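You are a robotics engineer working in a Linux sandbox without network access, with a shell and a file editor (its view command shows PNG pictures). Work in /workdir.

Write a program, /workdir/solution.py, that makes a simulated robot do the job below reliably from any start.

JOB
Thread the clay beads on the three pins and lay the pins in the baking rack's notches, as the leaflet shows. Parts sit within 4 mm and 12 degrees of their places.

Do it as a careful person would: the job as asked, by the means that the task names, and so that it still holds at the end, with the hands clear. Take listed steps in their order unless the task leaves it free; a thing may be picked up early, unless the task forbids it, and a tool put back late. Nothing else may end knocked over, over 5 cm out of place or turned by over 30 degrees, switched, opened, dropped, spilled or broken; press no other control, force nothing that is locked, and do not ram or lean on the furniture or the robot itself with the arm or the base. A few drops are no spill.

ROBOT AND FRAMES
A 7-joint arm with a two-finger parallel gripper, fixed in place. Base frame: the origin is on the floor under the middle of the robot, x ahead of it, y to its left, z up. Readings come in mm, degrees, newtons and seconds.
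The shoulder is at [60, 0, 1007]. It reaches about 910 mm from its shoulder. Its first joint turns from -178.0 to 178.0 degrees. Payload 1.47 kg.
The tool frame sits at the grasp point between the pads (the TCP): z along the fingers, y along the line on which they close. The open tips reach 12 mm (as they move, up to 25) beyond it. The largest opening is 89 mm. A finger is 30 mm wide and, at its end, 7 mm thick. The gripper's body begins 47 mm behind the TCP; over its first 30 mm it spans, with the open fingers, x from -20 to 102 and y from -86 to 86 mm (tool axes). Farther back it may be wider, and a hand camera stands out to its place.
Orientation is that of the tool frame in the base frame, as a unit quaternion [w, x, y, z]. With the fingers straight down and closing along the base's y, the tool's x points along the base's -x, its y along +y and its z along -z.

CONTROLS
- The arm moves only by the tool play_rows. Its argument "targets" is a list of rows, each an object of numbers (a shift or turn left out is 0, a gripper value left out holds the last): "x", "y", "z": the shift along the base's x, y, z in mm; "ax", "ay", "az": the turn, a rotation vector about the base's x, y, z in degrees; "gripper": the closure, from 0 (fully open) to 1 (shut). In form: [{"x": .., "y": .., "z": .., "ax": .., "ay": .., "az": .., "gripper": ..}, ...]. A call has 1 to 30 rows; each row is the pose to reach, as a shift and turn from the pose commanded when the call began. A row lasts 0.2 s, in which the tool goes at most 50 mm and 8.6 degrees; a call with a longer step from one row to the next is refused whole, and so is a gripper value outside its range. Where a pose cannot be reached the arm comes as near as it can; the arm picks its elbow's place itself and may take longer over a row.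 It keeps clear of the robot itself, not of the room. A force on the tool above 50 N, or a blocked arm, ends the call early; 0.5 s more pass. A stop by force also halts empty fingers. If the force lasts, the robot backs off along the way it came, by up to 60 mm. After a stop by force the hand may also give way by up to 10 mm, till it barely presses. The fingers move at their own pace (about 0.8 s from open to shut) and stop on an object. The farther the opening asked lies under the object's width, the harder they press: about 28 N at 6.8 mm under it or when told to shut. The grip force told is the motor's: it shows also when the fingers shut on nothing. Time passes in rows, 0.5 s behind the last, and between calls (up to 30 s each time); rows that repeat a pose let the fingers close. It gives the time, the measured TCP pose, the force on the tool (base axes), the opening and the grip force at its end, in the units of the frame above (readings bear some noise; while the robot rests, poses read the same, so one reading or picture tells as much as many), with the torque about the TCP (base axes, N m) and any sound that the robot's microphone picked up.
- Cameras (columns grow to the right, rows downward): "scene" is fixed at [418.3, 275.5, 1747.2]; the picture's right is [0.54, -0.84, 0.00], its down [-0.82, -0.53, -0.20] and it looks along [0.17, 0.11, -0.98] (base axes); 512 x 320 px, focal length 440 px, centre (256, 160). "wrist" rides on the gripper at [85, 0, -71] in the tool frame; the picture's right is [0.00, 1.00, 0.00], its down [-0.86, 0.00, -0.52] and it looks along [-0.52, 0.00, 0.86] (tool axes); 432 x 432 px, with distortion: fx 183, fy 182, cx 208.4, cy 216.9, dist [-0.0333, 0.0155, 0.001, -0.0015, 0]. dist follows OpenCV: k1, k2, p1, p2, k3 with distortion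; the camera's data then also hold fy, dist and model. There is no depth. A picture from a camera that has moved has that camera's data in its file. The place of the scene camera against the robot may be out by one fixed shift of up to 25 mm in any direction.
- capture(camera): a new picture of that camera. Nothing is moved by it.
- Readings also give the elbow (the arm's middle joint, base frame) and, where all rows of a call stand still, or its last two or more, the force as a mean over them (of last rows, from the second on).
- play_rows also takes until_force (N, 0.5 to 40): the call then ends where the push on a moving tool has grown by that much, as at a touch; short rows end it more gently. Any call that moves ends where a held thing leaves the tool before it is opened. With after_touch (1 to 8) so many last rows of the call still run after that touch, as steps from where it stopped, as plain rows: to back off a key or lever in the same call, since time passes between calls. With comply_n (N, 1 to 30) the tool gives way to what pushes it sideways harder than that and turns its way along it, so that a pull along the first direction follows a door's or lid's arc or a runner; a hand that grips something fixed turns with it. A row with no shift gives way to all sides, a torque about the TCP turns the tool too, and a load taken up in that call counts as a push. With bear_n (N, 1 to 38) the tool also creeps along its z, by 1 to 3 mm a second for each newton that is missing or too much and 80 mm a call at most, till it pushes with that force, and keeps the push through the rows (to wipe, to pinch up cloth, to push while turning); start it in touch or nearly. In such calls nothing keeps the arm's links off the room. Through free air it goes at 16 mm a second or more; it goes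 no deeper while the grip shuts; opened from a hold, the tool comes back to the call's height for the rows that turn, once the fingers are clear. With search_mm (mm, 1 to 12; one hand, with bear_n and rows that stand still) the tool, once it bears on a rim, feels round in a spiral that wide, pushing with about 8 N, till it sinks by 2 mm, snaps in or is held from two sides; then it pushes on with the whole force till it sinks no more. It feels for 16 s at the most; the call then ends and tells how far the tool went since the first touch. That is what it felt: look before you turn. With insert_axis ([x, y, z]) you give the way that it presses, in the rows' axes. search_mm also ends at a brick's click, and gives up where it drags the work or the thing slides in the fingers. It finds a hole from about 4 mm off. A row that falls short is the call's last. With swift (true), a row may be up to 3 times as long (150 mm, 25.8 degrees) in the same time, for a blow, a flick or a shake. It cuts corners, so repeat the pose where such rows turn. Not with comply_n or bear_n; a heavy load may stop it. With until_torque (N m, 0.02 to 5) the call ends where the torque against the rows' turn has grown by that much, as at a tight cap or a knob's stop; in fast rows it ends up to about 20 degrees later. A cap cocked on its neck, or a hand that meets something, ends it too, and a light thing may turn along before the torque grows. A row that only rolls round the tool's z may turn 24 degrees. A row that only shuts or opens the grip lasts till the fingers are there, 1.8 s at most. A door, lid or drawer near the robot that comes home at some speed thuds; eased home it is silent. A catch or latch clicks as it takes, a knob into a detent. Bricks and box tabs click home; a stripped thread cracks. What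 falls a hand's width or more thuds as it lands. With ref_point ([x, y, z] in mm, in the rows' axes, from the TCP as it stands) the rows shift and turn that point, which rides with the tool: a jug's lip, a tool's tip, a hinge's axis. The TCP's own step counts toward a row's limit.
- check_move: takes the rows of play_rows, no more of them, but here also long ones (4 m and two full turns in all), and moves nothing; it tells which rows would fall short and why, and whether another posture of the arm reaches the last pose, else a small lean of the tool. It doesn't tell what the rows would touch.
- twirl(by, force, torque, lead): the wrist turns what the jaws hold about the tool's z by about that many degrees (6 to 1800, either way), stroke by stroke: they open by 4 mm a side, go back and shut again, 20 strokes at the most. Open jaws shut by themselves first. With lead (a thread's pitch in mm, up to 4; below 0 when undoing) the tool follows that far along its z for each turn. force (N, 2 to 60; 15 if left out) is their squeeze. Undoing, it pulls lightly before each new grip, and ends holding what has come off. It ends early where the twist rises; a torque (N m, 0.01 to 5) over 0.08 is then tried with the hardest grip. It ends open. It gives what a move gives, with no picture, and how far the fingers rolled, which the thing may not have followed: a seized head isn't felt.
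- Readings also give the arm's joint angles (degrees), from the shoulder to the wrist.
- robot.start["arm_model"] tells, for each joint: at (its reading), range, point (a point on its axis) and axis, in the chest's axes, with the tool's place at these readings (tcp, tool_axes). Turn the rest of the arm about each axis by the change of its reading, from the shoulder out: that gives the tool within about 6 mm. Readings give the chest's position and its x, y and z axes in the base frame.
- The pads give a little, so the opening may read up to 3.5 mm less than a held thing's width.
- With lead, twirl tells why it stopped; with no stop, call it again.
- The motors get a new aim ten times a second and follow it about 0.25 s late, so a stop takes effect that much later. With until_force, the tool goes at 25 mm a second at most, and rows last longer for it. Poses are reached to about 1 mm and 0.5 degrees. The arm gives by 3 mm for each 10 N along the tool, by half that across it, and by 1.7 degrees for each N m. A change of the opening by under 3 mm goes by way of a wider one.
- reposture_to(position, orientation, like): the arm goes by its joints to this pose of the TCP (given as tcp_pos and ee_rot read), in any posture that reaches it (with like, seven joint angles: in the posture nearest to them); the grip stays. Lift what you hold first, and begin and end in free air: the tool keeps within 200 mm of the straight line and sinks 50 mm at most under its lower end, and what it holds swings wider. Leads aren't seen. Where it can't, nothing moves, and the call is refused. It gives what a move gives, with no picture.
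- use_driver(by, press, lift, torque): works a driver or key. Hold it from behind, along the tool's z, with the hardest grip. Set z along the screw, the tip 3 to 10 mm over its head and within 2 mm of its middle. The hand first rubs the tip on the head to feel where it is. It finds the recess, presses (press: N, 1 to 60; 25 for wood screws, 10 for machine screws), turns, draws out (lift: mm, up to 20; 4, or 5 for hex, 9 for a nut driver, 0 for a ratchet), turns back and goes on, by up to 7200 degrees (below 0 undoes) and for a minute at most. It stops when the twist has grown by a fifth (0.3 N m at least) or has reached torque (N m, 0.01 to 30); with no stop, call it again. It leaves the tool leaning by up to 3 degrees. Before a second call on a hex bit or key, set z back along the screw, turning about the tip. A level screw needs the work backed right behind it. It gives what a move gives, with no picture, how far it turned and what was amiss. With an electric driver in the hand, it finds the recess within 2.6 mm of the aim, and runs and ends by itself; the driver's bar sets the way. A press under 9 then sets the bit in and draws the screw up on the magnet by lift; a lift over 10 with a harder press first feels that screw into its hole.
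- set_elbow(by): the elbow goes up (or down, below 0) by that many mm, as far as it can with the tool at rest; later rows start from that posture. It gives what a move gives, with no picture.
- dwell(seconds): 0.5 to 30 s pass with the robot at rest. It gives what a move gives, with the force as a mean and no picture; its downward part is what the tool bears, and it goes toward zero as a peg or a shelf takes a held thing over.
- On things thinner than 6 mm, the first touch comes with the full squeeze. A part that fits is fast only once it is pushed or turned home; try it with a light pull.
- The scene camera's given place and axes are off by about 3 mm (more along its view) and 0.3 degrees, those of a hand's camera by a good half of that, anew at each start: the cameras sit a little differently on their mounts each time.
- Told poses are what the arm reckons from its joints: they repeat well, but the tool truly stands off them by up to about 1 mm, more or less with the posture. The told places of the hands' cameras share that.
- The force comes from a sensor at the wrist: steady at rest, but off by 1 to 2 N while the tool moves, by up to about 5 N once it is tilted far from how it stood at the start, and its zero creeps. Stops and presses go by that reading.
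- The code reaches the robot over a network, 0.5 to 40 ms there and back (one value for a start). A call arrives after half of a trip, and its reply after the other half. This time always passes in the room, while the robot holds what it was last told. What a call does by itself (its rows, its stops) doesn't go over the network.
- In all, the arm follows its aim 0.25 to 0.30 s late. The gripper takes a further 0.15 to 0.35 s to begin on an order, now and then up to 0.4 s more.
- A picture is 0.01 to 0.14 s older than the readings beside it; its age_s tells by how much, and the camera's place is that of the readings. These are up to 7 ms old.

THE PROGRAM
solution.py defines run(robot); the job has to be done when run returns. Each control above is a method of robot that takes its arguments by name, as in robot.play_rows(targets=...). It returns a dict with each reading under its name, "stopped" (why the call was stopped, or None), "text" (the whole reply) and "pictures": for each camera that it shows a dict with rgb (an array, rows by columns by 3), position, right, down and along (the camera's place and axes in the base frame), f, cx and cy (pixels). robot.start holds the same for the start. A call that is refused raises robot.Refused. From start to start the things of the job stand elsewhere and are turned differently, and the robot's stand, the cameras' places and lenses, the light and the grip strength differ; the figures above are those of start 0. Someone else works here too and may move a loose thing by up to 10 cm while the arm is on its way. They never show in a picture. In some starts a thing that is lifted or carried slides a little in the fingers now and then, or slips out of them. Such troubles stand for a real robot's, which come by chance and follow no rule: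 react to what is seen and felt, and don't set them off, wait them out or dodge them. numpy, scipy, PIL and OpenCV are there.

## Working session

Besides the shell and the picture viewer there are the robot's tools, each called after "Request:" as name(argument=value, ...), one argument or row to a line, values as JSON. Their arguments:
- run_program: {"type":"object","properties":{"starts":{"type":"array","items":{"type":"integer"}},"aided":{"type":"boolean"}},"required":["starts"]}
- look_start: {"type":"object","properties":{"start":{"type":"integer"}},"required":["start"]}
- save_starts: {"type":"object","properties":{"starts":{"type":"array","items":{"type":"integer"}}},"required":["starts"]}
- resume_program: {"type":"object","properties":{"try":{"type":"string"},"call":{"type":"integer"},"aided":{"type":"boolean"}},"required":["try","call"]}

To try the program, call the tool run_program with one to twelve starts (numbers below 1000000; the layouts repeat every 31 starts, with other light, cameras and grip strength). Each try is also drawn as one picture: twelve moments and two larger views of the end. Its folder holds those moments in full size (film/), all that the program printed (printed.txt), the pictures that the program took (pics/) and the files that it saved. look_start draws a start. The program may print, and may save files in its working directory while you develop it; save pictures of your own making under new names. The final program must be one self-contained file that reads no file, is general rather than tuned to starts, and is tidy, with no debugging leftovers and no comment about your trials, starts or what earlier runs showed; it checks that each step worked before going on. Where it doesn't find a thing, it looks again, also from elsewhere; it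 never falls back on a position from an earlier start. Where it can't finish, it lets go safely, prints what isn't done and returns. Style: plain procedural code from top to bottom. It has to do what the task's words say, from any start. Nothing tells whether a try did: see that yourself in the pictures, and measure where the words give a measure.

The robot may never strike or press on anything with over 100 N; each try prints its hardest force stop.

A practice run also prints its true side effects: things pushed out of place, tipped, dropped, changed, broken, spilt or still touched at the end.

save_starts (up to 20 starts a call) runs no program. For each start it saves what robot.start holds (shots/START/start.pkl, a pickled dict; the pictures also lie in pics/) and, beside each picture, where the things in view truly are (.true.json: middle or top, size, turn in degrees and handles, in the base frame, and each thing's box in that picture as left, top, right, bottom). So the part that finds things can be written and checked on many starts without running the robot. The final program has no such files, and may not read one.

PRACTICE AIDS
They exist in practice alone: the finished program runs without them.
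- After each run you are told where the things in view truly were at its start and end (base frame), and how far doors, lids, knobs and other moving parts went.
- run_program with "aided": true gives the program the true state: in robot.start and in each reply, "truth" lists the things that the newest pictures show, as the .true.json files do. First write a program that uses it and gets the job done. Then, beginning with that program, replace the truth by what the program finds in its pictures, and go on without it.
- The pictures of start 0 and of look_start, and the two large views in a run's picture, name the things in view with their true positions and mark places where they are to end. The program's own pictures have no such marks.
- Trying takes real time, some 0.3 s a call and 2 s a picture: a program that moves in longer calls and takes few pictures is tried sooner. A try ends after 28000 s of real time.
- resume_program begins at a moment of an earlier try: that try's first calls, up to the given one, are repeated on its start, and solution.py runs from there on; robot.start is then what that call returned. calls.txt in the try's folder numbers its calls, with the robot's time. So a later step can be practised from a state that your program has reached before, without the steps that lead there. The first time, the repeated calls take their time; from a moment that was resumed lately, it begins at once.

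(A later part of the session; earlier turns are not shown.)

```bash
cd /workdir && wc -l src/*.py && cat src/a_head.py src/b_clear.py src/c_move.py
```

```text
  145 src/a_head.py
  104 src/b_clear.py
  282 src/c_move.py
  220 src/d_see.py
  105 src/e_mat.py
  169 src/f_beads.py
  106 src/g_track.py
  192 src/h_beads.py
  219 src/i_pins.py
   55 src/z_dev.py
 1597 total
"""Thread nine clay beads on three pins and lay the pins in the baking rack, as the leaflet shows.

Lengths are in mm, angles in degrees. A tool pose is [x, y, z, azimuth, lean, roll]: the fingers
lean from straight down toward the azimuth, the hand camera rides on the side that the azimuth
points to, and the roll turns all that about the azimuth's line. A thing on the table has a
place [x, y, yaw].
"""
import itertools

import cv2
import numpy as np
from scipy.spatial.transform import Rotation

UP = np.array([0.0, 0.0, 1.0])
TABLE = 740.0
SHOULDER = np.array([60.0, 0.0, 1007.0])
FULL_OPENING = 88.7
FINGER_TIP = 25.0
FINGER_HALF_WIDTH = 15.0
CAMERA_ON_TOOL = np.array([85.0, 0.0, -71.4])
CAMERA_AXES = np.array([[0.0, 1.0, 0.0], [-0.856, 0.0, -0.517], [-0.517, 0.0, 0.856]])
WIDE_BERTH = 22.0

# A finger as the hand camera sees it: its outline, and clean edges as (start, end, samples, way out).
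FINGER_OUTLINE = [(15, 0, 0), (15, 6.5, 0), (13, 11, -15), (13, 11, -37), (17, 14, -43), (17, 14, -49),
                  (13, 27, -57), (13, 70, -68), (-15, 0, -70), (-15, 0, 0)]
FINGER_EDGES = [((15, 2, -2), (15, 5, -2), 10, (0, 0, 1.0)), ((10, 0.85, -2), (-12, 0.85, -2), 10, (0, -0.8, 0)),
                ((-15, 0.85, -4), (-15, 0.85, -30), 10, (0, -0.8, 0)), ((13, 9.5, -18), (13, 9.5, -35), 10, (0, 0.6, 0))]

# The leaflet. The rack's x runs from the handles to the tips, its y from the FRONT label back.
LEAFLET = [(50.0, ("orange", "purple", "white")),
           (0.0, ("blue", "yellow", "green")),
           (-50.0, ("red", "white", "red"))]
BEAD_COLOURS = sorted({colour for _, colours in LEAFLET for colour in colours})
PIN_TIP_X = 55.0
HANDLE_XS = (-81.0, -46.0)
BEAD_XS = np.array([-19.5, 2.5, 24.5])

# The parts. Heights are over the table.
PIN_LENGTH = 136.0
WIRE_RADIUS = 1.75
STANDING_TIP = 146.0
STANDING_COLLAR = 59.0
LYING_AXIS = 34.0
HOLE_YS = (-50.0, 0.0, 50.0)
BEAD_LENGTH = 20.0
MAT_HALF = np.array([155.0, 250.0])
BLOCK_HALF = np.array([30.0, 75.0])
BLOCK_TOP = 28.0
RACK_HALF = np.array([50.0, 85.0])
LABEL_HALF = np.array([30.0, 5.5])
LABEL_Y = -76.0
RACK_FLOOR = 6.0
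RACK_WALL_X = 37.0
LEAFLET_HALF_WIDTH = 210.0
LEAFLET_LEAN = 30.0

# The grips. A pin is held by the end of its wire, at a point of the fingers' edge.
BEAD_OPENING = 38.0
PIN_OPENING = 20.0
RACK_OPENING = 30.0
PIN_HOLD = np.array([-FINGER_HALF_WIDTH, 0.0, 17.0])
PIN_COVER = 13.0
PIN_SHIFT = 1.0
PIN_GRIP_X = PIN_TIP_X - PIN_COVER

# Colours as (hue, spread of the hue, saturation). White goes by its brightness.
TINTS = {"red": (3, 13, 0.5), "orange": (25, 10, 0.6), "yellow": (45, 11, 0.55), "green": (118, 30, 0.33),
         "blue": (219, 20, 0.5), "purple": (266, 22, 0.38), "wood": (31, 14, 0.4)}

# What the program knows: the arm's state and the things on the table.
arm = {}
world = {}


class GiveUp(Exception):
    """The job cannot be finished."""


class Slipped(Exception):
    """The fingers have lost what they held."""


# ---------------------------------------------------------------- geometry

def wrap(angle):
    return (angle + 180.0) % 360.0 - 180.0


def heading(azimuth):
    return np.array([np.cos(np.radians(azimuth)), np.sin(np.radians(azimuth)), 0.0])


def azimuth_of(vector):
    return float(np.degrees(np.arctan2(vector[1], vector[0])))


def outward(point):
    """The azimuth from the shoulder to a point."""
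    return azimuth_of(np.asarray(point)[:2] - SHOULDER[:2])


def axes_of(place):
    return np.column_stack([heading(place[2]), heading(place[2] + 90.0), UP])


def from_place(place, points):
    return np.asarray(points, float) @ axes_of(place).T + [place[0], place[1], TABLE]


def to_place(place, points):
    return (np.asarray(points, float) - [place[0], place[1], TABLE]) @ axes_of(place)


def tool_axes(pose):
    turn = Rotation.from_euler("ZXY", [pose[3], pose[5], -pose[4]], degrees=True)
    return turn.as_matrix() * [1.0, -1.0, -1.0]


def tool_pose(point, on_tool, azimuth, lean, roll=0.0):
    """The pose that brings a point of the tool to a point of the room."""
    pose = np.array([0.0, 0.0, 0.0, azimuth, lean, roll])
    pose[:3] = point - tool_axes(pose) @ on_tool
    return pose


def shifted(pose, shift):
    return pose + np.r_[shift, 0.0, 0.0, 0.0]


def raised(pose, height):
    return shifted(pose, UP * height)


def steps_between(start, goal, step, turn):
    """Poses from start (left out) to goal, at most step and turn apart."""
    change = goal - start
    count = int(max(1, np.ceil(np.linalg.norm(change[:3]) / step),
                    np.ceil((np.linalg.norm(change[3:5]) + abs(change[5])) / turn)))
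    return [start + change * (k + 1) / count for k in range(count)]


def steps_along(path, step, turn):
    return [pose for a, b in zip(path, path[1:]) for pose in steps_between(a, b, step, turn)]


# ---------------------------------------------------------------- room to move

def balls(start, end, radius, count):
    return [(*point, radius) for point in np.linspace(start, end, count)]


def hand_balls(opening, load=()):
    """The fingers, the hand, its camera, the wrist and a load as balls in the tool frame."""
    half = opening / 2.0
    hand = []
    for side, x in itertools.product((-1, 1), (-11.5, -4.0, 4.0, 11.5)):
        hand += balls((x, side * (half + 3.5), 21.5), (x, side * (half + 5.0), 0.0), 4.0, 4)
    for side, x in itertools.product((-1, 1), (-8.0, 8.0)):
        hand += balls((x, side * (half + 8), -8), (x, side * (half + 12), -35), 10.0, 3)
        hand += balls((x, side * (half + 22), -45), (x, side * (52 + half / 2), -75), 11.0, 3)
    hand += balls((0, -38, -66), (0, 38, -66), 22.0, 5)
    hand += balls((0, -28, -95), (0, 28, -95), 30.0, 3)
    hand += balls((0, -18, -130), (0, 18, -130), 38.0, 2)
    hand += balls((-38, 0, -108), (-38, 0, -135), 23.0, 2)
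    hand += balls((45, 0, -122), (75, 0, -98), 12.0, 3) + [(93.0, 0.0, -82.0, 24.0)]
    hand += balls((0, 0, -165), (0, 0, -250), 42.0, 3)
    hand += [(*(76.0 * heading(a) - 247.0 * UP), 46.0) for a in range(0, 360, 45)]
    return np.array([*hand, *load])


def box(place, low, high, tilt=0.0):
    """A box, given by two corners in a place's frame, tilted about that frame's y."""
    axes = axes_of(place) @ Rotation.from_euler("y", tilt, degrees=True).as_matrix()
    low, high = np.array(low, float), np.array(high, float)
    return from_place(place, [0, 0, 0]) + axes @ (low + high) / 2.0, axes, (high - low) / 2.0


def room_boxes():
    """Boxes for the walls, the leaflet and the other kit on the table."""
    mat = world["mat"]
    return [box(mat, (-2000, -900, -800), (2000, -348, 2000)),
            box(mat, (370, -900, -800), (900, 2000, 2000)),
            box(world["leaflet"], (-3, -LEAFLET_HALF_WIDTH - 4, -20), (200, 900, 315), tilt=LEAFLET_LEAN),
            box(mat, (-150, 325, 0), (150, 800, 42))]


def rack_boxes(rack):
    boxes = [box(rack, (*-RACK_HALF, 0), (*RACK_HALF, RACK_FLOOR)), box(rack, (-40, -75, 0), (40, 75, 46))]
    return boxes + [box(rack, (-82, y - 6, 28), (57, y + 6, 40)) for y in world["laid"]]


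def block_boxes(block, but=()):
    boxes = [box(block, (*-BLOCK_HALF, 0), (*BLOCK_HALF, BLOCK_TOP))]
    for y, beads in world["standing"].items():
        if y not in but:
            top = STANDING_COLLAR + BEAD_LENGTH * len(beads)
            boxes += [box(block, (-2, y - 2, 0), (2, y + 2, STANDING_TIP)), box(block, (-8, y - 8, 0), (8, y + 8, top))]
    return boxes


def obstacles(but=()):
    """Boxes round all that the hand must not touch, but for the things named."""
    if "block" not in world or "rack" not in world:
        return room_boxes() + [box(world["mat"], (-400, -350, 0), (200, 350, STANDING_TIP))]
    boxes = room_boxes() + block_boxes(world["block"], but) + ([] if "rack" in but else rack_boxes(world["rack"]))
    for bead in world["beads"]:
        if not any(bead is other for other in but):
            boxes.append(box([*bead["centre"][:2], 0.0], (-9, -9, 0), (9, 9, BEAD_LENGTH)))
    return boxes


def gaps(positions, axes, shape, boxes):
    """For each place of the tool, the least gap between a shape of balls and the boxes or the table."""
    points = np.einsum("kij,bj->kbi", axes, shape[:, :3]) + positions[:, None]
    radii = shape[:, 3]
    gap = (points[..., 2] - TABLE - radii)[:, radii > 10.5].min(1)
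    for middle, box_axes, half in boxes:
        outside = np.abs((points - middle) @ box_axes) - half
        distance = np.linalg.norm(np.maximum(outside, 0.0), axis=-1) + np.minimum(outside.max(-1), 0)
        gap = np.minimum(gap, (distance - radii).min(1))
    return gap


def clearance(poses, shape, boxes):
    axes = np.array([tool_axes(pose) for pose in poses])
    return gaps(np.array(poses)[:, :3], axes, shape, boxes).min()


def spare_reach(pose):
    """How much farther the arm could stretch at this pose."""
    along = tool_axes(pose)[:, 2]
    back = pose[:3] - 247.0 * along - SHOULDER
    depth = back @ along
    return 649.0 - np.hypot(depth, np.linalg.norm(back - depth * along) - 76.0)


def roomy(options, room, wanted):
    """The options with the room wanted, in their order, then the tighter ones, the best first."""
    tight = []
    for option in options:
        gap = room(option)
        if gap >= wanted:
            yield option
        elif gap > 0.0:
            tight.append((gap, option))
    for _, option in sorted(tight, key=lambda entry: -entry[0]):
        yield option



# ---------------------------------------------------------------- the arm's joints

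def forward(postures):
    """The tool's positions and axes for rows of joint angles."""
    model = arm["model"]
    count = len(postures)
    positions = np.tile(model["tcp"], (count, 1))
    turns = Rotation.from_matrix(np.tile(model["tool_axes"].T, (count, 1, 1)))
    for k in reversed(range(7)):
        change = np.outer(postures[:, k] - model["at"][k], model["axis"][k])
        turn = Rotation.from_rotvec(change, degrees=True)
        positions = turn.apply(positions - model["point"][k]) + model["point"][k]
        turns = turn * turns
    return positions + arm["reading"]["chest position"], turns


def steady(joints):
    """The arm cannot hold still where both its shoulder and its wrist are straight."""
    return np.hypot(joints[1], joints[5]) > 14.0


def solve_posture(pose, joints):
    """Joint angles near these that reach a pose with the elbow up, and how awkward they are."""
    low, high = arm["model"]["range"].T + [[8.0], [-8.0]]
    wanted = Rotation.from_matrix(tool_axes(pose)).inv()
    for _ in range(40):
        postures = joints + np.vstack([np.zeros(7), 0.01 * np.eye(7)])
        positions, turns = forward(postures)
        errors = np.hstack([positions - pose[:3], 5.0 * (turns * wanted).as_rotvec(degrees=True),
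                            postures * [0.002, 0.0, 0.02, 0.0, 0.002, 0.0, 0.002],
                            0.3 * (postures - np.clip(postures, low, high))])
        slope = (errors[1:] - errors[0]).T / 0.01
        step = np.linalg.solve(slope.T @ slope + 1e-4 * np.eye(7), -slope.T @ errors[0])
        if np.abs(step).max() < 0.1:
            break
        joints = joints + step * min(1.0, 20.0 / np.abs(step).max())
    reached = np.linalg.norm(errors[0, :6]) < 1.0 and np.abs(errors[0, 13:]).max() < 0.9
    return joints, np.linalg.norm(errors[0, 6:]) if reached and steady(joints) and abs(joints[2]) < 60.0 else np.inf


def posture_for(pose, near):
    """The handiest posture for a pose, for an arm that comes from the posture near, or None."""
    out = outward(pose)
    roll = wrap(out - pose[3])
    seeds = [near] + [np.array([out, 20.0, 0.0, 110.0, twist, bend, np.clip(last, -160.0, 160.0)])
                      for twist, bend, last in ((0.0, 40.0, roll), (0.0, -30.0, roll),
                                                (-70.0 * np.sign(roll), 40.0, roll * 2.0),
                                                (0.0, 40.0, roll - 360.0 * np.sign(roll)))]
    solved = [solve_posture(pose, seed) for seed in seeds]
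    costs = [awkward + 0.001 * np.abs(joints - near).max() for joints, awkward in solved]
    return solved[np.argmin(costs)][0] if np.isfinite(min(costs)) else None


def swept(start, goal):
    """The tool's positions and axes while the joints go evenly from one posture to another."""
    positions, turns = forward(np.linspace(start, goal, 3 + int(np.abs(goal - start).sum() / 6.0)))
    return positions, turns.as_matrix()


# ---------------------------------------------------------------- moving

def measured():
    """The tool's position and axes as last read."""
    w, x, y, z = arm["reading"]["ee_rot"]
    return np.array(arm["reading"]["tcp_pos"]), Rotation.from_quat([x, y, z, w]).as_matrix()


def pose_of(position, axes, near_azimuth):
    azimuth, roll, lean = Rotation.from_matrix(axes * [1.0, -1.0, -1.0]).as_euler("ZXY", degrees=True)
    return np.r_[position, near_azimuth + wrap(azimuth - near_azimuth), -lean, roll]


def measured_pose(near_azimuth):
    return pose_of(*measured(), near_azimuth)


def joint_angles():
    return np.array(arm["reading"]["joint angles"])


def arrived(robot, pose):
    """After a call that was to end at a pose: let the arm settle, and tell whether it is there."""
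    stopped = arm["reading"]["stopped"]
    if not stopped and np.linalg.norm(measured()[0] - pose[:3]) > 1.5:
        log("settle", measured_pose(pose[3]) - pose)  # DEV
        arm["reading"] = robot.dwell(seconds=1.0)
    miss = measured_pose(pose[3]) - pose
    there = not stopped and np.linalg.norm(miss[:3]) < 5.0 and np.abs(miss[3:]).max() < 3.0
    arm["pose"] = pose + (0.25 if there else 1.0) * miss
    log("at" if there else "SHORT", pose, miss, np.round(arm["reading"]["joint angles"]), arm["reading"]["contact_force"], arm["reading"]["width"], str(stopped or "")[:60])  # DEV
    if arm["reading"]["width"] < 0.5 * arm["held"]:
        arm.update(held=0.0, load=[])
        raise Slipped()
    return there


def rows_for(poses):
    """Rows that take the tool from the commanded pose through these poses."""
    start = arm["pose"]
    rows = []
    for pose in poses:
        turn = Rotation.from_matrix(tool_axes(pose) @ tool_axes(start).T).as_rotvec(degrees=True)
        rows.append(dict(zip(("x", "y", "z", "ax", "ay", "az"),
                             map(float, np.r_[pose[:3] - start[:3], turn]))))
    return rows


def move(robot, path, step=25.0, touch=None):
    """Go in straight lines through the poses of a path. Tells whether the tool got to the end."""
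    poses = steps_along([arm["pose"], *path], step, 6.0)
    guard = {} if touch is None else {"until_force": touch}
    for first in range(0, len(poses), 30):
        part = poses[first:first + 30]
        arm["reading"] = robot.play_rows(targets=rows_for(part), **guard)
        if not arrived(robot, part[-1]):
            return False
    return True


def set_opening(robot, opening):
    """Move the fingers, and tell the opening at which they came to rest."""
    arm.update(held=0.0, load=[])
    closure = float(np.clip(1.0 - opening / FULL_OPENING, 0.0, 1.0))
    arm["reading"] = robot.play_rows(targets=[{"gripper": closure}])
    log("grip", opening, arm["reading"]["width"], arm["reading"]["gripper_force"], arm["reading"]["contact_force"])  # DEV
    return arm["reading"]["width"]


def grip(robot, least, most):
    """Shut the fingers, and tell whether they hold a thing of such a width."""
    width = set_opening(robot, 0.0)
    arm["held"] = width if least < width < most else 0.0
    return arm["held"] > 0.0


def unwound(pose):
    """The same pose, with its azimuth within half a turn of outward."""
    return np.r_[pose[:3], outward(pose) + wrap(pose[3] - outward(pose)), pose[4:]]


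def over(pose, height):
    """A pose at least that high over the table, drawn in toward the shoulder if the reach asks for it."""
    via = raised(pose, max(0.0, TABLE + height - pose[2]))
    while spare_reach(via) < 30.0 and np.linalg.norm(via[:2] - SHOULDER[:2]) > 350.0:
        via = shifted(via, -10.0 * heading(outward(via)))
    return via


def plans(start, joints, goal, last):
    """Lists of stops (pose, posture) from a start to a goal: the direct way, then ever higher ones."""
    yield [(start, joints), (goal, last)]
    for height in (120.0, 180.0, 240.0, 300.0, 360.0):
        ups, downs = [], []
        for vias, pose, near in ((ups, start, joints), (downs, goal, last)):
            via = over(pose, height)
            posture, awkward = solve_posture(via, near)
            if np.isfinite(awkward) and via[2] > pose[2] + 10.0:
                vias.append((via, posture))
        for vias in (downs, ups, ups + downs):
            if vias:
                yield [(start, joints), *vias, (goal, last)]


def leg_room(posture, next_posture, shape, boxes):
    """The room to spare between two postures. Close to either, the room that the hand has there is enough."""
    positions, axes = swept(posture, next_posture)
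    line = np.linspace(positions[0], positions[-1], 30)
    if (np.linalg.norm(positions[:, None] - line, axis=-1).min(1).max() > 190.0
            or positions[:, 2].min() < line[:, 2].min() - 45.0):
        return -np.inf
    gap = np.minimum(gaps(positions, axes, shape, boxes), positions[:, 2] - FINGER_TIP - TABLE)
    needed = np.full(len(gap), WIDE_BERTH)
    for end in (0, -1):
        away = np.linalg.norm(positions - positions[end], axis=1)
        needed = np.minimum(needed, gap[end] - 3.0 + 0.1 * away)
    return (gap - needed).min()


def routes(start, joints, goal, shape, boxes):
    """The clear ways from a start to a goal, each as a list of stops."""
    def room(stops):
        vias = [clearance([pose], shape, boxes) - WIDE_BERTH for pose, _ in stops[1:-1]]
        return 8.0 + min(vias + [leg_room(a[1], b[1], shape, boxes) for a, b in zip(stops, stops[1:])])

    last = posture_for(goal, joints)
    return roomy([] if last is None else plans(unwound(start), joints, unwound(goal), last), room, 8.0)


def go_by_joints(robot, pose, posture, halvings=2):
    """Go evenly to a posture. A way that is refused as a whole is taken in halves."""
    x, y, z, w = Rotation.from_matrix(tool_axes(pose)).as_quat()
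    log("leg", np.round(posture))  # DEV
    try:
        arm["reading"] = robot.reposture_to(position=pose[:3].tolist(), like=posture.tolist(),
                                            orientation=[float(v) for v in (w, x, y, z)])
    except robot.Refused as refusal:
        log("REFUSED", pose, str(refusal)[:160])  # DEV
        middle = max((joint_angles() + share * (posture - joint_angles()) for share in (0.5, 0.35, 0.65)), key=steady)
        if halvings == 0 or not steady(middle):
            return False
        positions, turns = forward(middle[None])
        halfway = pose_of(positions[0], turns.as_matrix()[0], pose[3])
        return go_by_joints(robot, halfway, middle, halvings - 1) and go_by_joints(robot, pose, posture, halvings - 1)
    return arrived(robot, pose)


def travel(robot, goal, then=()):
    """Take the hand to a pose from which it can go on through the poses in then. Tells whether it is there."""
    shape = hand_balls(arm["reading"]["width"], arm["load"])
    for attempt in range(3):
        ways = routes(arm["pose"], joint_angles(), goal, shape, obstacles())
        stops = next(itertools.islice(ways, attempt, None), None)
        if stops is None or any(np.isinf(solve_posture(pose, stops[-1][1])[1]) for pose in then):
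            log("no route", goal, stops is None)  # DEV
            return False
        if all(go_by_joints(robot, pose, posture) for pose, posture in stops[1:]):
            arm["pose"][3] = goal[3] + wrap(arm["pose"][3] - goal[3])
            return True
        if arm["reading"]["stopped"]:
            return False
    return False


def room_on(way, shape, boxes):
    """The least room and reach that the hand has on a way through poses."""
    spare = min(spare_reach(pose) for pose in way) - 5.0
    return spare if spare < 0.0 else min(spare, clearance([way[0], *steps_along(way, 15.0, 10.0)], shape, boxes))


def reach(robot, poses, way_to, wanted, but=(), opening=None):
    """Choose among poses, and go to where the way to the chosen one begins. Gives that pose, or None.

    The first pose is taken whose way has the room wanted from all but the things named: for the
    hand as it is, or for an empty one with the opening given.
    """
    shape = hand_balls(opening) if opening else hand_balls(arm["reading"]["width"], arm["load"])
    boxes = obstacles(but)
    for pose in itertools.islice(roomy(poses, lambda pose: room_on(way_to(pose), shape, boxes), wanted), 16):
        first, *then = way_to(pose)
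        if travel(robot, first, then):
            log("reached", pose, room_on(way_to(pose), shape, boxes))  # DEV
            return pose
    log("NO REACH")  # DEV
    return None


def rest_pose():
    """A pose in free air from which the hand camera sees the whole mat and the leaflet's foot."""
    azimuth = outward(world["mat"])
    return np.r_[SHOULDER[:2] + 470.0 * heading(azimuth)[:2], TABLE + 320.0, azimuth, 30.0, 0.0]


def read_start(robot):
    arm.update(reading=robot.start, held=0.0, load=[])
    arm["pose"] = measured_pose(180.0)
    arm["camera shift"] = np.zeros(3)
    arm["model"] = {key: np.array(robot.start["arm_model"][key], float)
                    for key in ("at", "range", "point", "axis", "tcp", "tool_axes")}


def leave_start(robot):
    """Go to the rest pose: first clear of the wall, then unwinding the wrist and raising the elbow."""
    rest = rest_pose()
    move(robot, [np.r_[rest[:3], arm["pose"][3:]]], step=40.0)
    unwinding = arm["pose"][3] + arm["reading"]["joint angles"][6]
    move(robot, [np.r_[rest[:3], unwinding + wrap(rest[3] - unwinding), 0.0, 0.0]])
    arm["reading"] = robot.set_elbow(by=300.0)
    arrived(robot, arm["pose"])
    if not travel(robot, rest):
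        raise GiveUp("the arm finds no way to the mat")


def go_to_look(robot, point, distance, turn=0.0):
    """Bring the camera about that far over a point, with the point clear of the fingers in its picture."""
    sight = np.array([-0.19, 0.0, 0.98])
    options = sorted(itertools.product(range(-120, 121, 20), (0, 10, 20, 30, -10), (0, 30, 60, 100)),
                     key=lambda o: abs(o[0] - turn) / 3.0 + abs(o[1]) * 1.5 + o[2] * 0.7)
    poses = (tool_pose(point, CAMERA_ON_TOOL + sight * (distance + more), outward(point) + aside, 11.0 + slant)
             for aside, slant, more in options)
    return reach(robot, poses, lambda pose: [pose], 20.0) is not None
```

```bash
cd /workdir && cat src/g_track.py src/h_beads.py
```

```text
# ---------------------------------------------------------------- keeping track of things

def views_from(robot, spots, distance, turn=0.0):
    """One by one, views from over each of these spots that the arm can get to."""
    for spot in spots:
        if go_to_look(robot, spot, distance, turn):
            yield look(robot)


def lookouts():
    return list(from_place(world["mat"], [(-150, 130, 0), (40, 130, 0), (40, -170, 0), (-150, -170, 0)]))


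def search_views(robot, last=None):
    """One by one, views of where a thing last was, of the whole table, and closer ones of its parts."""
    yield from views_from(robot, ([] if last is None else [np.r_[last[:2], TABLE]]) + lookouts(), 300.0)
    spots = [(x, y * way, 0) for x, way in ((60, 1), (-110, -1), (-280, 1)) for y in (-250, -85, 85, 250)]
    yield from views_from(robot, from_place(world["mat"], spots), 230.0, turn=40.0)


def note_beads(view):
    """Bring the list of loose beads up to date with a view."""
    def outdated(bead):
        centre = bead["centre"][None]
        return (np.linalg.norm(centre - view["position"]) < 330.0 and in_sight(view, centre)[0]
                and np.isfinite(sample(view["rgb"], rings(view, centre, (13.0,)))).all())

    beads = beads_in(view) + [bead for bead in world["beads"] if not outdated(bead)]
    world["beads"] = []
    for bead in sorted(beads, key=lambda bead: -bead["sureness"]):
        if all(np.linalg.norm(bead["centre"] - other["centre"]) > 15.0 for other in world["beads"]):
            world["beads"].append(bead)


def forget(bead):
    world["beads"] = [other for other in world["beads"] if other is not bead]


def has_moved(view, name):
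    """Whether a view shows that the block or the rack is no longer where it was."""
    fit, half = (fit_block, BLOCK_HALF) if name == "block" else (fit_rack, RACK_HALF)
    outline = from_place(world[name], rim(half, BLOCK_TOP, 20.0)[:, 0])
    sight = outline - view["position"]
    shown = np.isfinite(sample(view["rgb"][..., 0], project(view, outline)))
    if np.mean(shown & (-sight[:, 2] > 0.45 * np.linalg.norm(sight, axis=1))) < 0.5:
        return False
    place, quality = fit([view], world[name])
    change = place - world[name]
    moved = quality < 0.14 or np.linalg.norm(change[:2]) > 5.0 or abs(change[2]) > 3.0
    log("MOVED" if moved else "still", name, change, float(quality), true_error(name))  # DEV
    return moved


def find(robot, name):
    """Search for the block or the rack."""
    last = world.get(name)
    for view in search_views(robot, last):
        place = rough_block([view]) if name == "block" else rough_rack([view])
        if place is not None:
            if name == "block" and last is not None:
                place[2] = last[2] + wrap(2.0 * (place[2] - last[2])) / 2.0
            world[name] = place
            log("FOUND", name, place, true_error(name))  # DEV
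            if "block" in world and "rack" in world:
                note_beads(view)
            return
    raise GiveUp(f"the {name} is nowhere to be seen")


def find_mat(robot):
    """Find the mat in the first pictures, or else in new ones from higher up."""
    pictures = robot.start["pictures"]
    views = [view_of(pictures["scene"]), hand_view(pictures["wrist"], arm["reading"]["width"])]
    for _ in range(3):
        world["mat"] = rough_mat(views)
        if world["mat"] is not None:
            return
        move(robot, [shifted(arm["pose"], 50.0 * UP - 30.0 * heading(outward(arm["pose"])))])
        views = [view_of(robot.capture(camera="scene")["pictures"]["scene"]), look(robot)]
    raise GiveUp("the mat is nowhere to be seen")


def survey(robot):
    """Find the mat, the leaflet, the block, the rack and the beads."""
    find_mat(robot)
    world["leaflet"] = fit_leaflet([])
    leave_start(robot)
    views = [look(robot)]
    world["mat"] = fit_mat(views, world["mat"])
    world["leaflet"] = fit_leaflet(views)
    views += views_from(robot, lookouts(), 310.0)
    arm["camera shift"] = camera_shift(views)
    for view in views:
        view["position"] = view["position"] + view["tool axes"] @ arm["camera shift"]
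    world["mat"] = fit_mat(views, world["mat"])
    world["leaflet"] = fit_leaflet(views)
    for name, place in (("block", rough_block(views)), ("rack", rough_rack(views))):
        if place is None:
            find(robot, name)
        else:
            world[name] = place
    for view in views:
        note_beads(view)
    log_survey()  # DEV


# ---------------------------------------------------------------- handling beads

def bead_hold(lean):
    """Where the fingers take an upright bead: near the corner of their tips, which stays clear of the table."""
    inset = 8.0 / (np.cos(np.radians(lean)) + np.sin(np.radians(lean)))
    return np.array([inset - FINGER_HALF_WIDTH, 0.0, FINGER_TIP - inset])


def from_above(pose):
    return [raised(pose, 50.0), pose]


def bead_grips(bead):
    """Poses in which to take a bead, the handiest first. The camera then looks down the hole of an upright one."""
    options = sorted(itertools.product(range(-130, 131, 10), (45, 50, 40, 55, 35, 60, 30)),
                     key=lambda o: abs(o[0]) + 6.0 * abs(o[1] - 45))
    return (tool_pose(bead["centre"], bead_hold(lean), outward(bead["centre"]) + aside, lean) for aside, lean in options)


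def go_over_bead(robot, colour, last, in_vain):
    """Bring the hand over a bead of a colour, and give the bead and its grip.

    The search for one begins near last. Places that were tried in vain are passed over and added to.
    """
    views = search_views(robot, last)
    while True:
        for bead in world["beads"]:
            if bead["colour"] == colour and all(np.linalg.norm(bead["centre"] - other) > 10.0 for other in in_vain):
                pose = reach(robot, bead_grips(bead), from_above, 8.0, but=[bead])
                if pose is not None:
                    return bead, pose
                in_vain.append(bead["centre"])
        view = next(views, None)
        if view is None:
            raise GiveUp(f"no {colour} bead is to be seen where the hand can get at it")
        log("SEARCH", colour)  # DEV
        note_beads(view)


def take_bead(robot, bead, pose):
    """From over a bead, go down, grip it and lift it. Tells whether the fingers hold it."""
    forget(bead)
    taken = move(robot, [raised(pose, 25.0)], step=10.0) and move(robot, [pose], step=5.0, touch=5.0) and grip(robot, 18.0, 23.0)
    if not taken:
        log("MISSED")  # DEV
        set_opening(robot, BEAD_OPENING)
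    move(robot, [raised(pose, 50.0)])
    return taken


def put_down(robot, hold, lean):
    """Set what the fingers hold on a free spot of the mat, and let go of it."""
    spots = from_place(world["mat"], grid((-150, -200, 10), (50, 200, 10), 40.0).reshape(-1, 3))
    spots = sorted(spots, key=lambda spot: np.linalg.norm(spot - arm["pose"][:3]))
    poses = (tool_pose(spot, hold, outward(spot) + aside, lean) for aside in (0, 45, -45, 90, -90) for spot in spots)
    pose = reach(robot, poses, from_above, 35.0)
    if pose is None:
        raise GiveUp("there is no room to put down what the fingers hold")
    log("PUT DOWN")  # DEV
    if move(robot, [raised(pose, 14.0)], step=5.0, touch=4.0):
        move(robot, [raised(pose, -3.0)], step=1.0, touch=4.0)
    set_opening(robot, BEAD_OPENING)
    move(robot, [raised(pose, 50.0)], step=10.0)


def stand_up(robot, bead, axis):
    """Take a lying bead along its hole, tip the hand back, and set the bead on its end."""
    hold, out = np.array([-7.4, 0.0, 21.0]), outward(bead["centre"])
    asides = sorted((wrap(axis - out), wrap(axis + 180.0 - out)), key=abs)
    poses = [tool_pose(bead["centre"] + UP, hold, out + aside + off, lean)
             for off in (0, 12, -12) for lean in (60, 55, 50) for aside in asides]
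    pose = reach(robot, poses, from_above, 6.0, but=[bead])
    log("STAND UP", axis, pose)  # DEV
    if pose is None:
        forget(bead)
    elif take_bead(robot, bead, pose):
        put_down(robot, hold, -18.0)


def fetch_bead(robot, colour, last):
    """Pick up a bead of a colour, upright. Gives the lean of the hand that holds it."""
    set_opening(robot, BEAD_OPENING)
    in_vain = []
    for _ in range(12):
        planned, pose = go_over_bead(robot, colour, last, in_vain)
        last = planned["centre"]
        view = look(robot)
        moved = [name for name in ("block", "rack") if has_moved(view, name)]
        for name in moved:
            find(robot, name)
        if moved:
            continue
        note_beads(view)
        bead = min(world["beads"], key=lambda bead: np.linalg.norm(bead["centre"] - last), default=None)
        if bead is None or bead["colour"] != colour or np.linalg.norm(bead["centre"] - last) > 10.0:
            log("GONE", colour, last)  # DEV
            if planned["sureness"] < 1.2:
                in_vain.append(last)
            continue
        log("bead", colour, float(bead["sureness"]), bead["centre"] - last, true_error(colour + " clay bead", bead["centre"]))  # DEV
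        pose = shifted(pose, bead["centre"] - last)
        if not bead["upright"]:
            stand_up(robot, bead, lying_axis(view, bead["centre"]))
            last = arm["pose"][:3]
        elif room_on(from_above(pose), hand_balls(BEAD_OPENING), obstacles([bead])) > 0.0:
            if take_bead(robot, bead, pose):
                return pose[4]
            note_beads(look(robot))
    raise GiveUp(f"the fingers get no hold of a {colour} bead")


def sight_pin(robot, hole, lean):
    """Look at a standing pin from two sides. Gives its tip, the azimuth from which to get at it, and the views."""
    stack = STANDING_COLLAR + BEAD_LENGTH * len(world["standing"][hole])

    def way_to(pose):
        sides = [shifted(pose, 25.0 * UP + 85.0 * heading(pose[3] + aside)) for aside in (145.0, -145.0)]
        return sides + [raised(pose, 25.0), raised(pose, stack + 7.0 - STANDING_TIP)]

    for _ in range(5):
        tip = from_place(world["block"], [0.0, hole, STANDING_TIP])
        asides = sorted(range(-130, 131, 10), key=lambda aside: abs(abs(aside) - 35) + 15 * (aside > 0))
        poses = [tool_pose(tip, bead_hold(lean), outward(tip) + aside, lean) for aside in asides]
        pose = reach(robot, poses, way_to, 10.0, but=[hole], opening=BEAD_OPENING)
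        if pose is None:
            return None
        views = [look(robot)]
        if not has_moved(views[0], "block") and move(robot, [way_to(pose)[1]]):
            views.append(look(robot))
            if not has_moved(views[1], "block"):
                world["block"] = fit_block(views, world["block"])[0]
                tip = from_place(world["block"], [0.0, hole, STANDING_TIP])
                seen, clearness = wire_tip(views, hole, min(max(stack + 8.0, 95.0), 125.0))
                log("wire", seen - tip, float(clearness), true_error("baking pin", tip + 0.6 * (clearness > 0.1) * (seen - tip) - 68 * UP))  # DEV
                return tip + (0.6 if clearness > 0.1 else 0.0) * (seen - tip), pose[3], views
        find(robot, "block")
    raise GiveUp("the block does not stay in one place")


def lower_to_seat(robot, pose, depth):
    """Lower a held bead past the pose at its pin's tip. Tells whether it came to bear at about that depth."""
    for _ in range(3):
        move(robot, [raised(pose, 7.0 - depth)], step=5.0, touch=4.0)
        sunk = pose[2] - arm["pose"][2]
        if sunk > depth - 9.0:
            return not move(robot, [raised(pose, -13.0 - depth)], step=1.0, touch=4.0)
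        log("EARLY STOP", sunk, depth)  # DEV
        if sunk < 0.0:
            break
        move(robot, [raised(arm["pose"], 2.0)])
    return False


def thread_bead(robot, hole, lean):
    """Put the held bead on a standing pin. Tells whether it is on; if not, the fingers still hold it."""
    depth = STANDING_TIP - STANDING_COLLAR - BEAD_LENGTH * (len(world["standing"][hole]) + 0.5)
    for offset in [np.zeros(3)] * 2 + [2.5 * heading(turn) for turn in (0, 180, 90, 270)]:
        sighted = sight_pin(robot, hole, lean)
        if sighted is None:
            return False
        tip, azimuth, views = sighted
        hold, clearness = held_bead(views[-1], bead_hold(lean))
        log("held", hold - bead_hold(lean), float(clearness), true_error("clay bead", views[-1]["tool"] + views[-1]["tool axes"] @ hold))  # DEV
        if clearness < 0.55:
            return False
        pose = tool_pose(tip + offset, hold, azimuth, lean)
        seated = move(robot, [raised(pose, 25.0), raised(pose, 18.0)]) and lower_to_seat(robot, pose, depth)
        log("THREAD" if seated else "NOT THREADED", arm["pose"][2] - pose[2] + depth)  # DEV
        if seated:
            set_opening(robot, BEAD_OPENING)
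        move(robot, [raised(pose, 25.0)], step=15.0)
        if seated:
            return True
    return False


def add_bead(robot, hole, colour):
    """Fetch a bead of a colour and thread it on a standing pin."""
    last = None
    for _ in range(5):
        try:
            lean = fetch_bead(robot, colour, last)
            if thread_bead(robot, hole, lean):
                world["standing"][hole].append(colour)
                return
            put_down(robot, bead_hold(lean), lean)
        except Slipped:
            log("SLIPPED bead", arm["reading"]["text"][:300])  # DEV
        last = arm["pose"][:3]
    raise GiveUp(f"the {colour} bead does not go on its pin")
```

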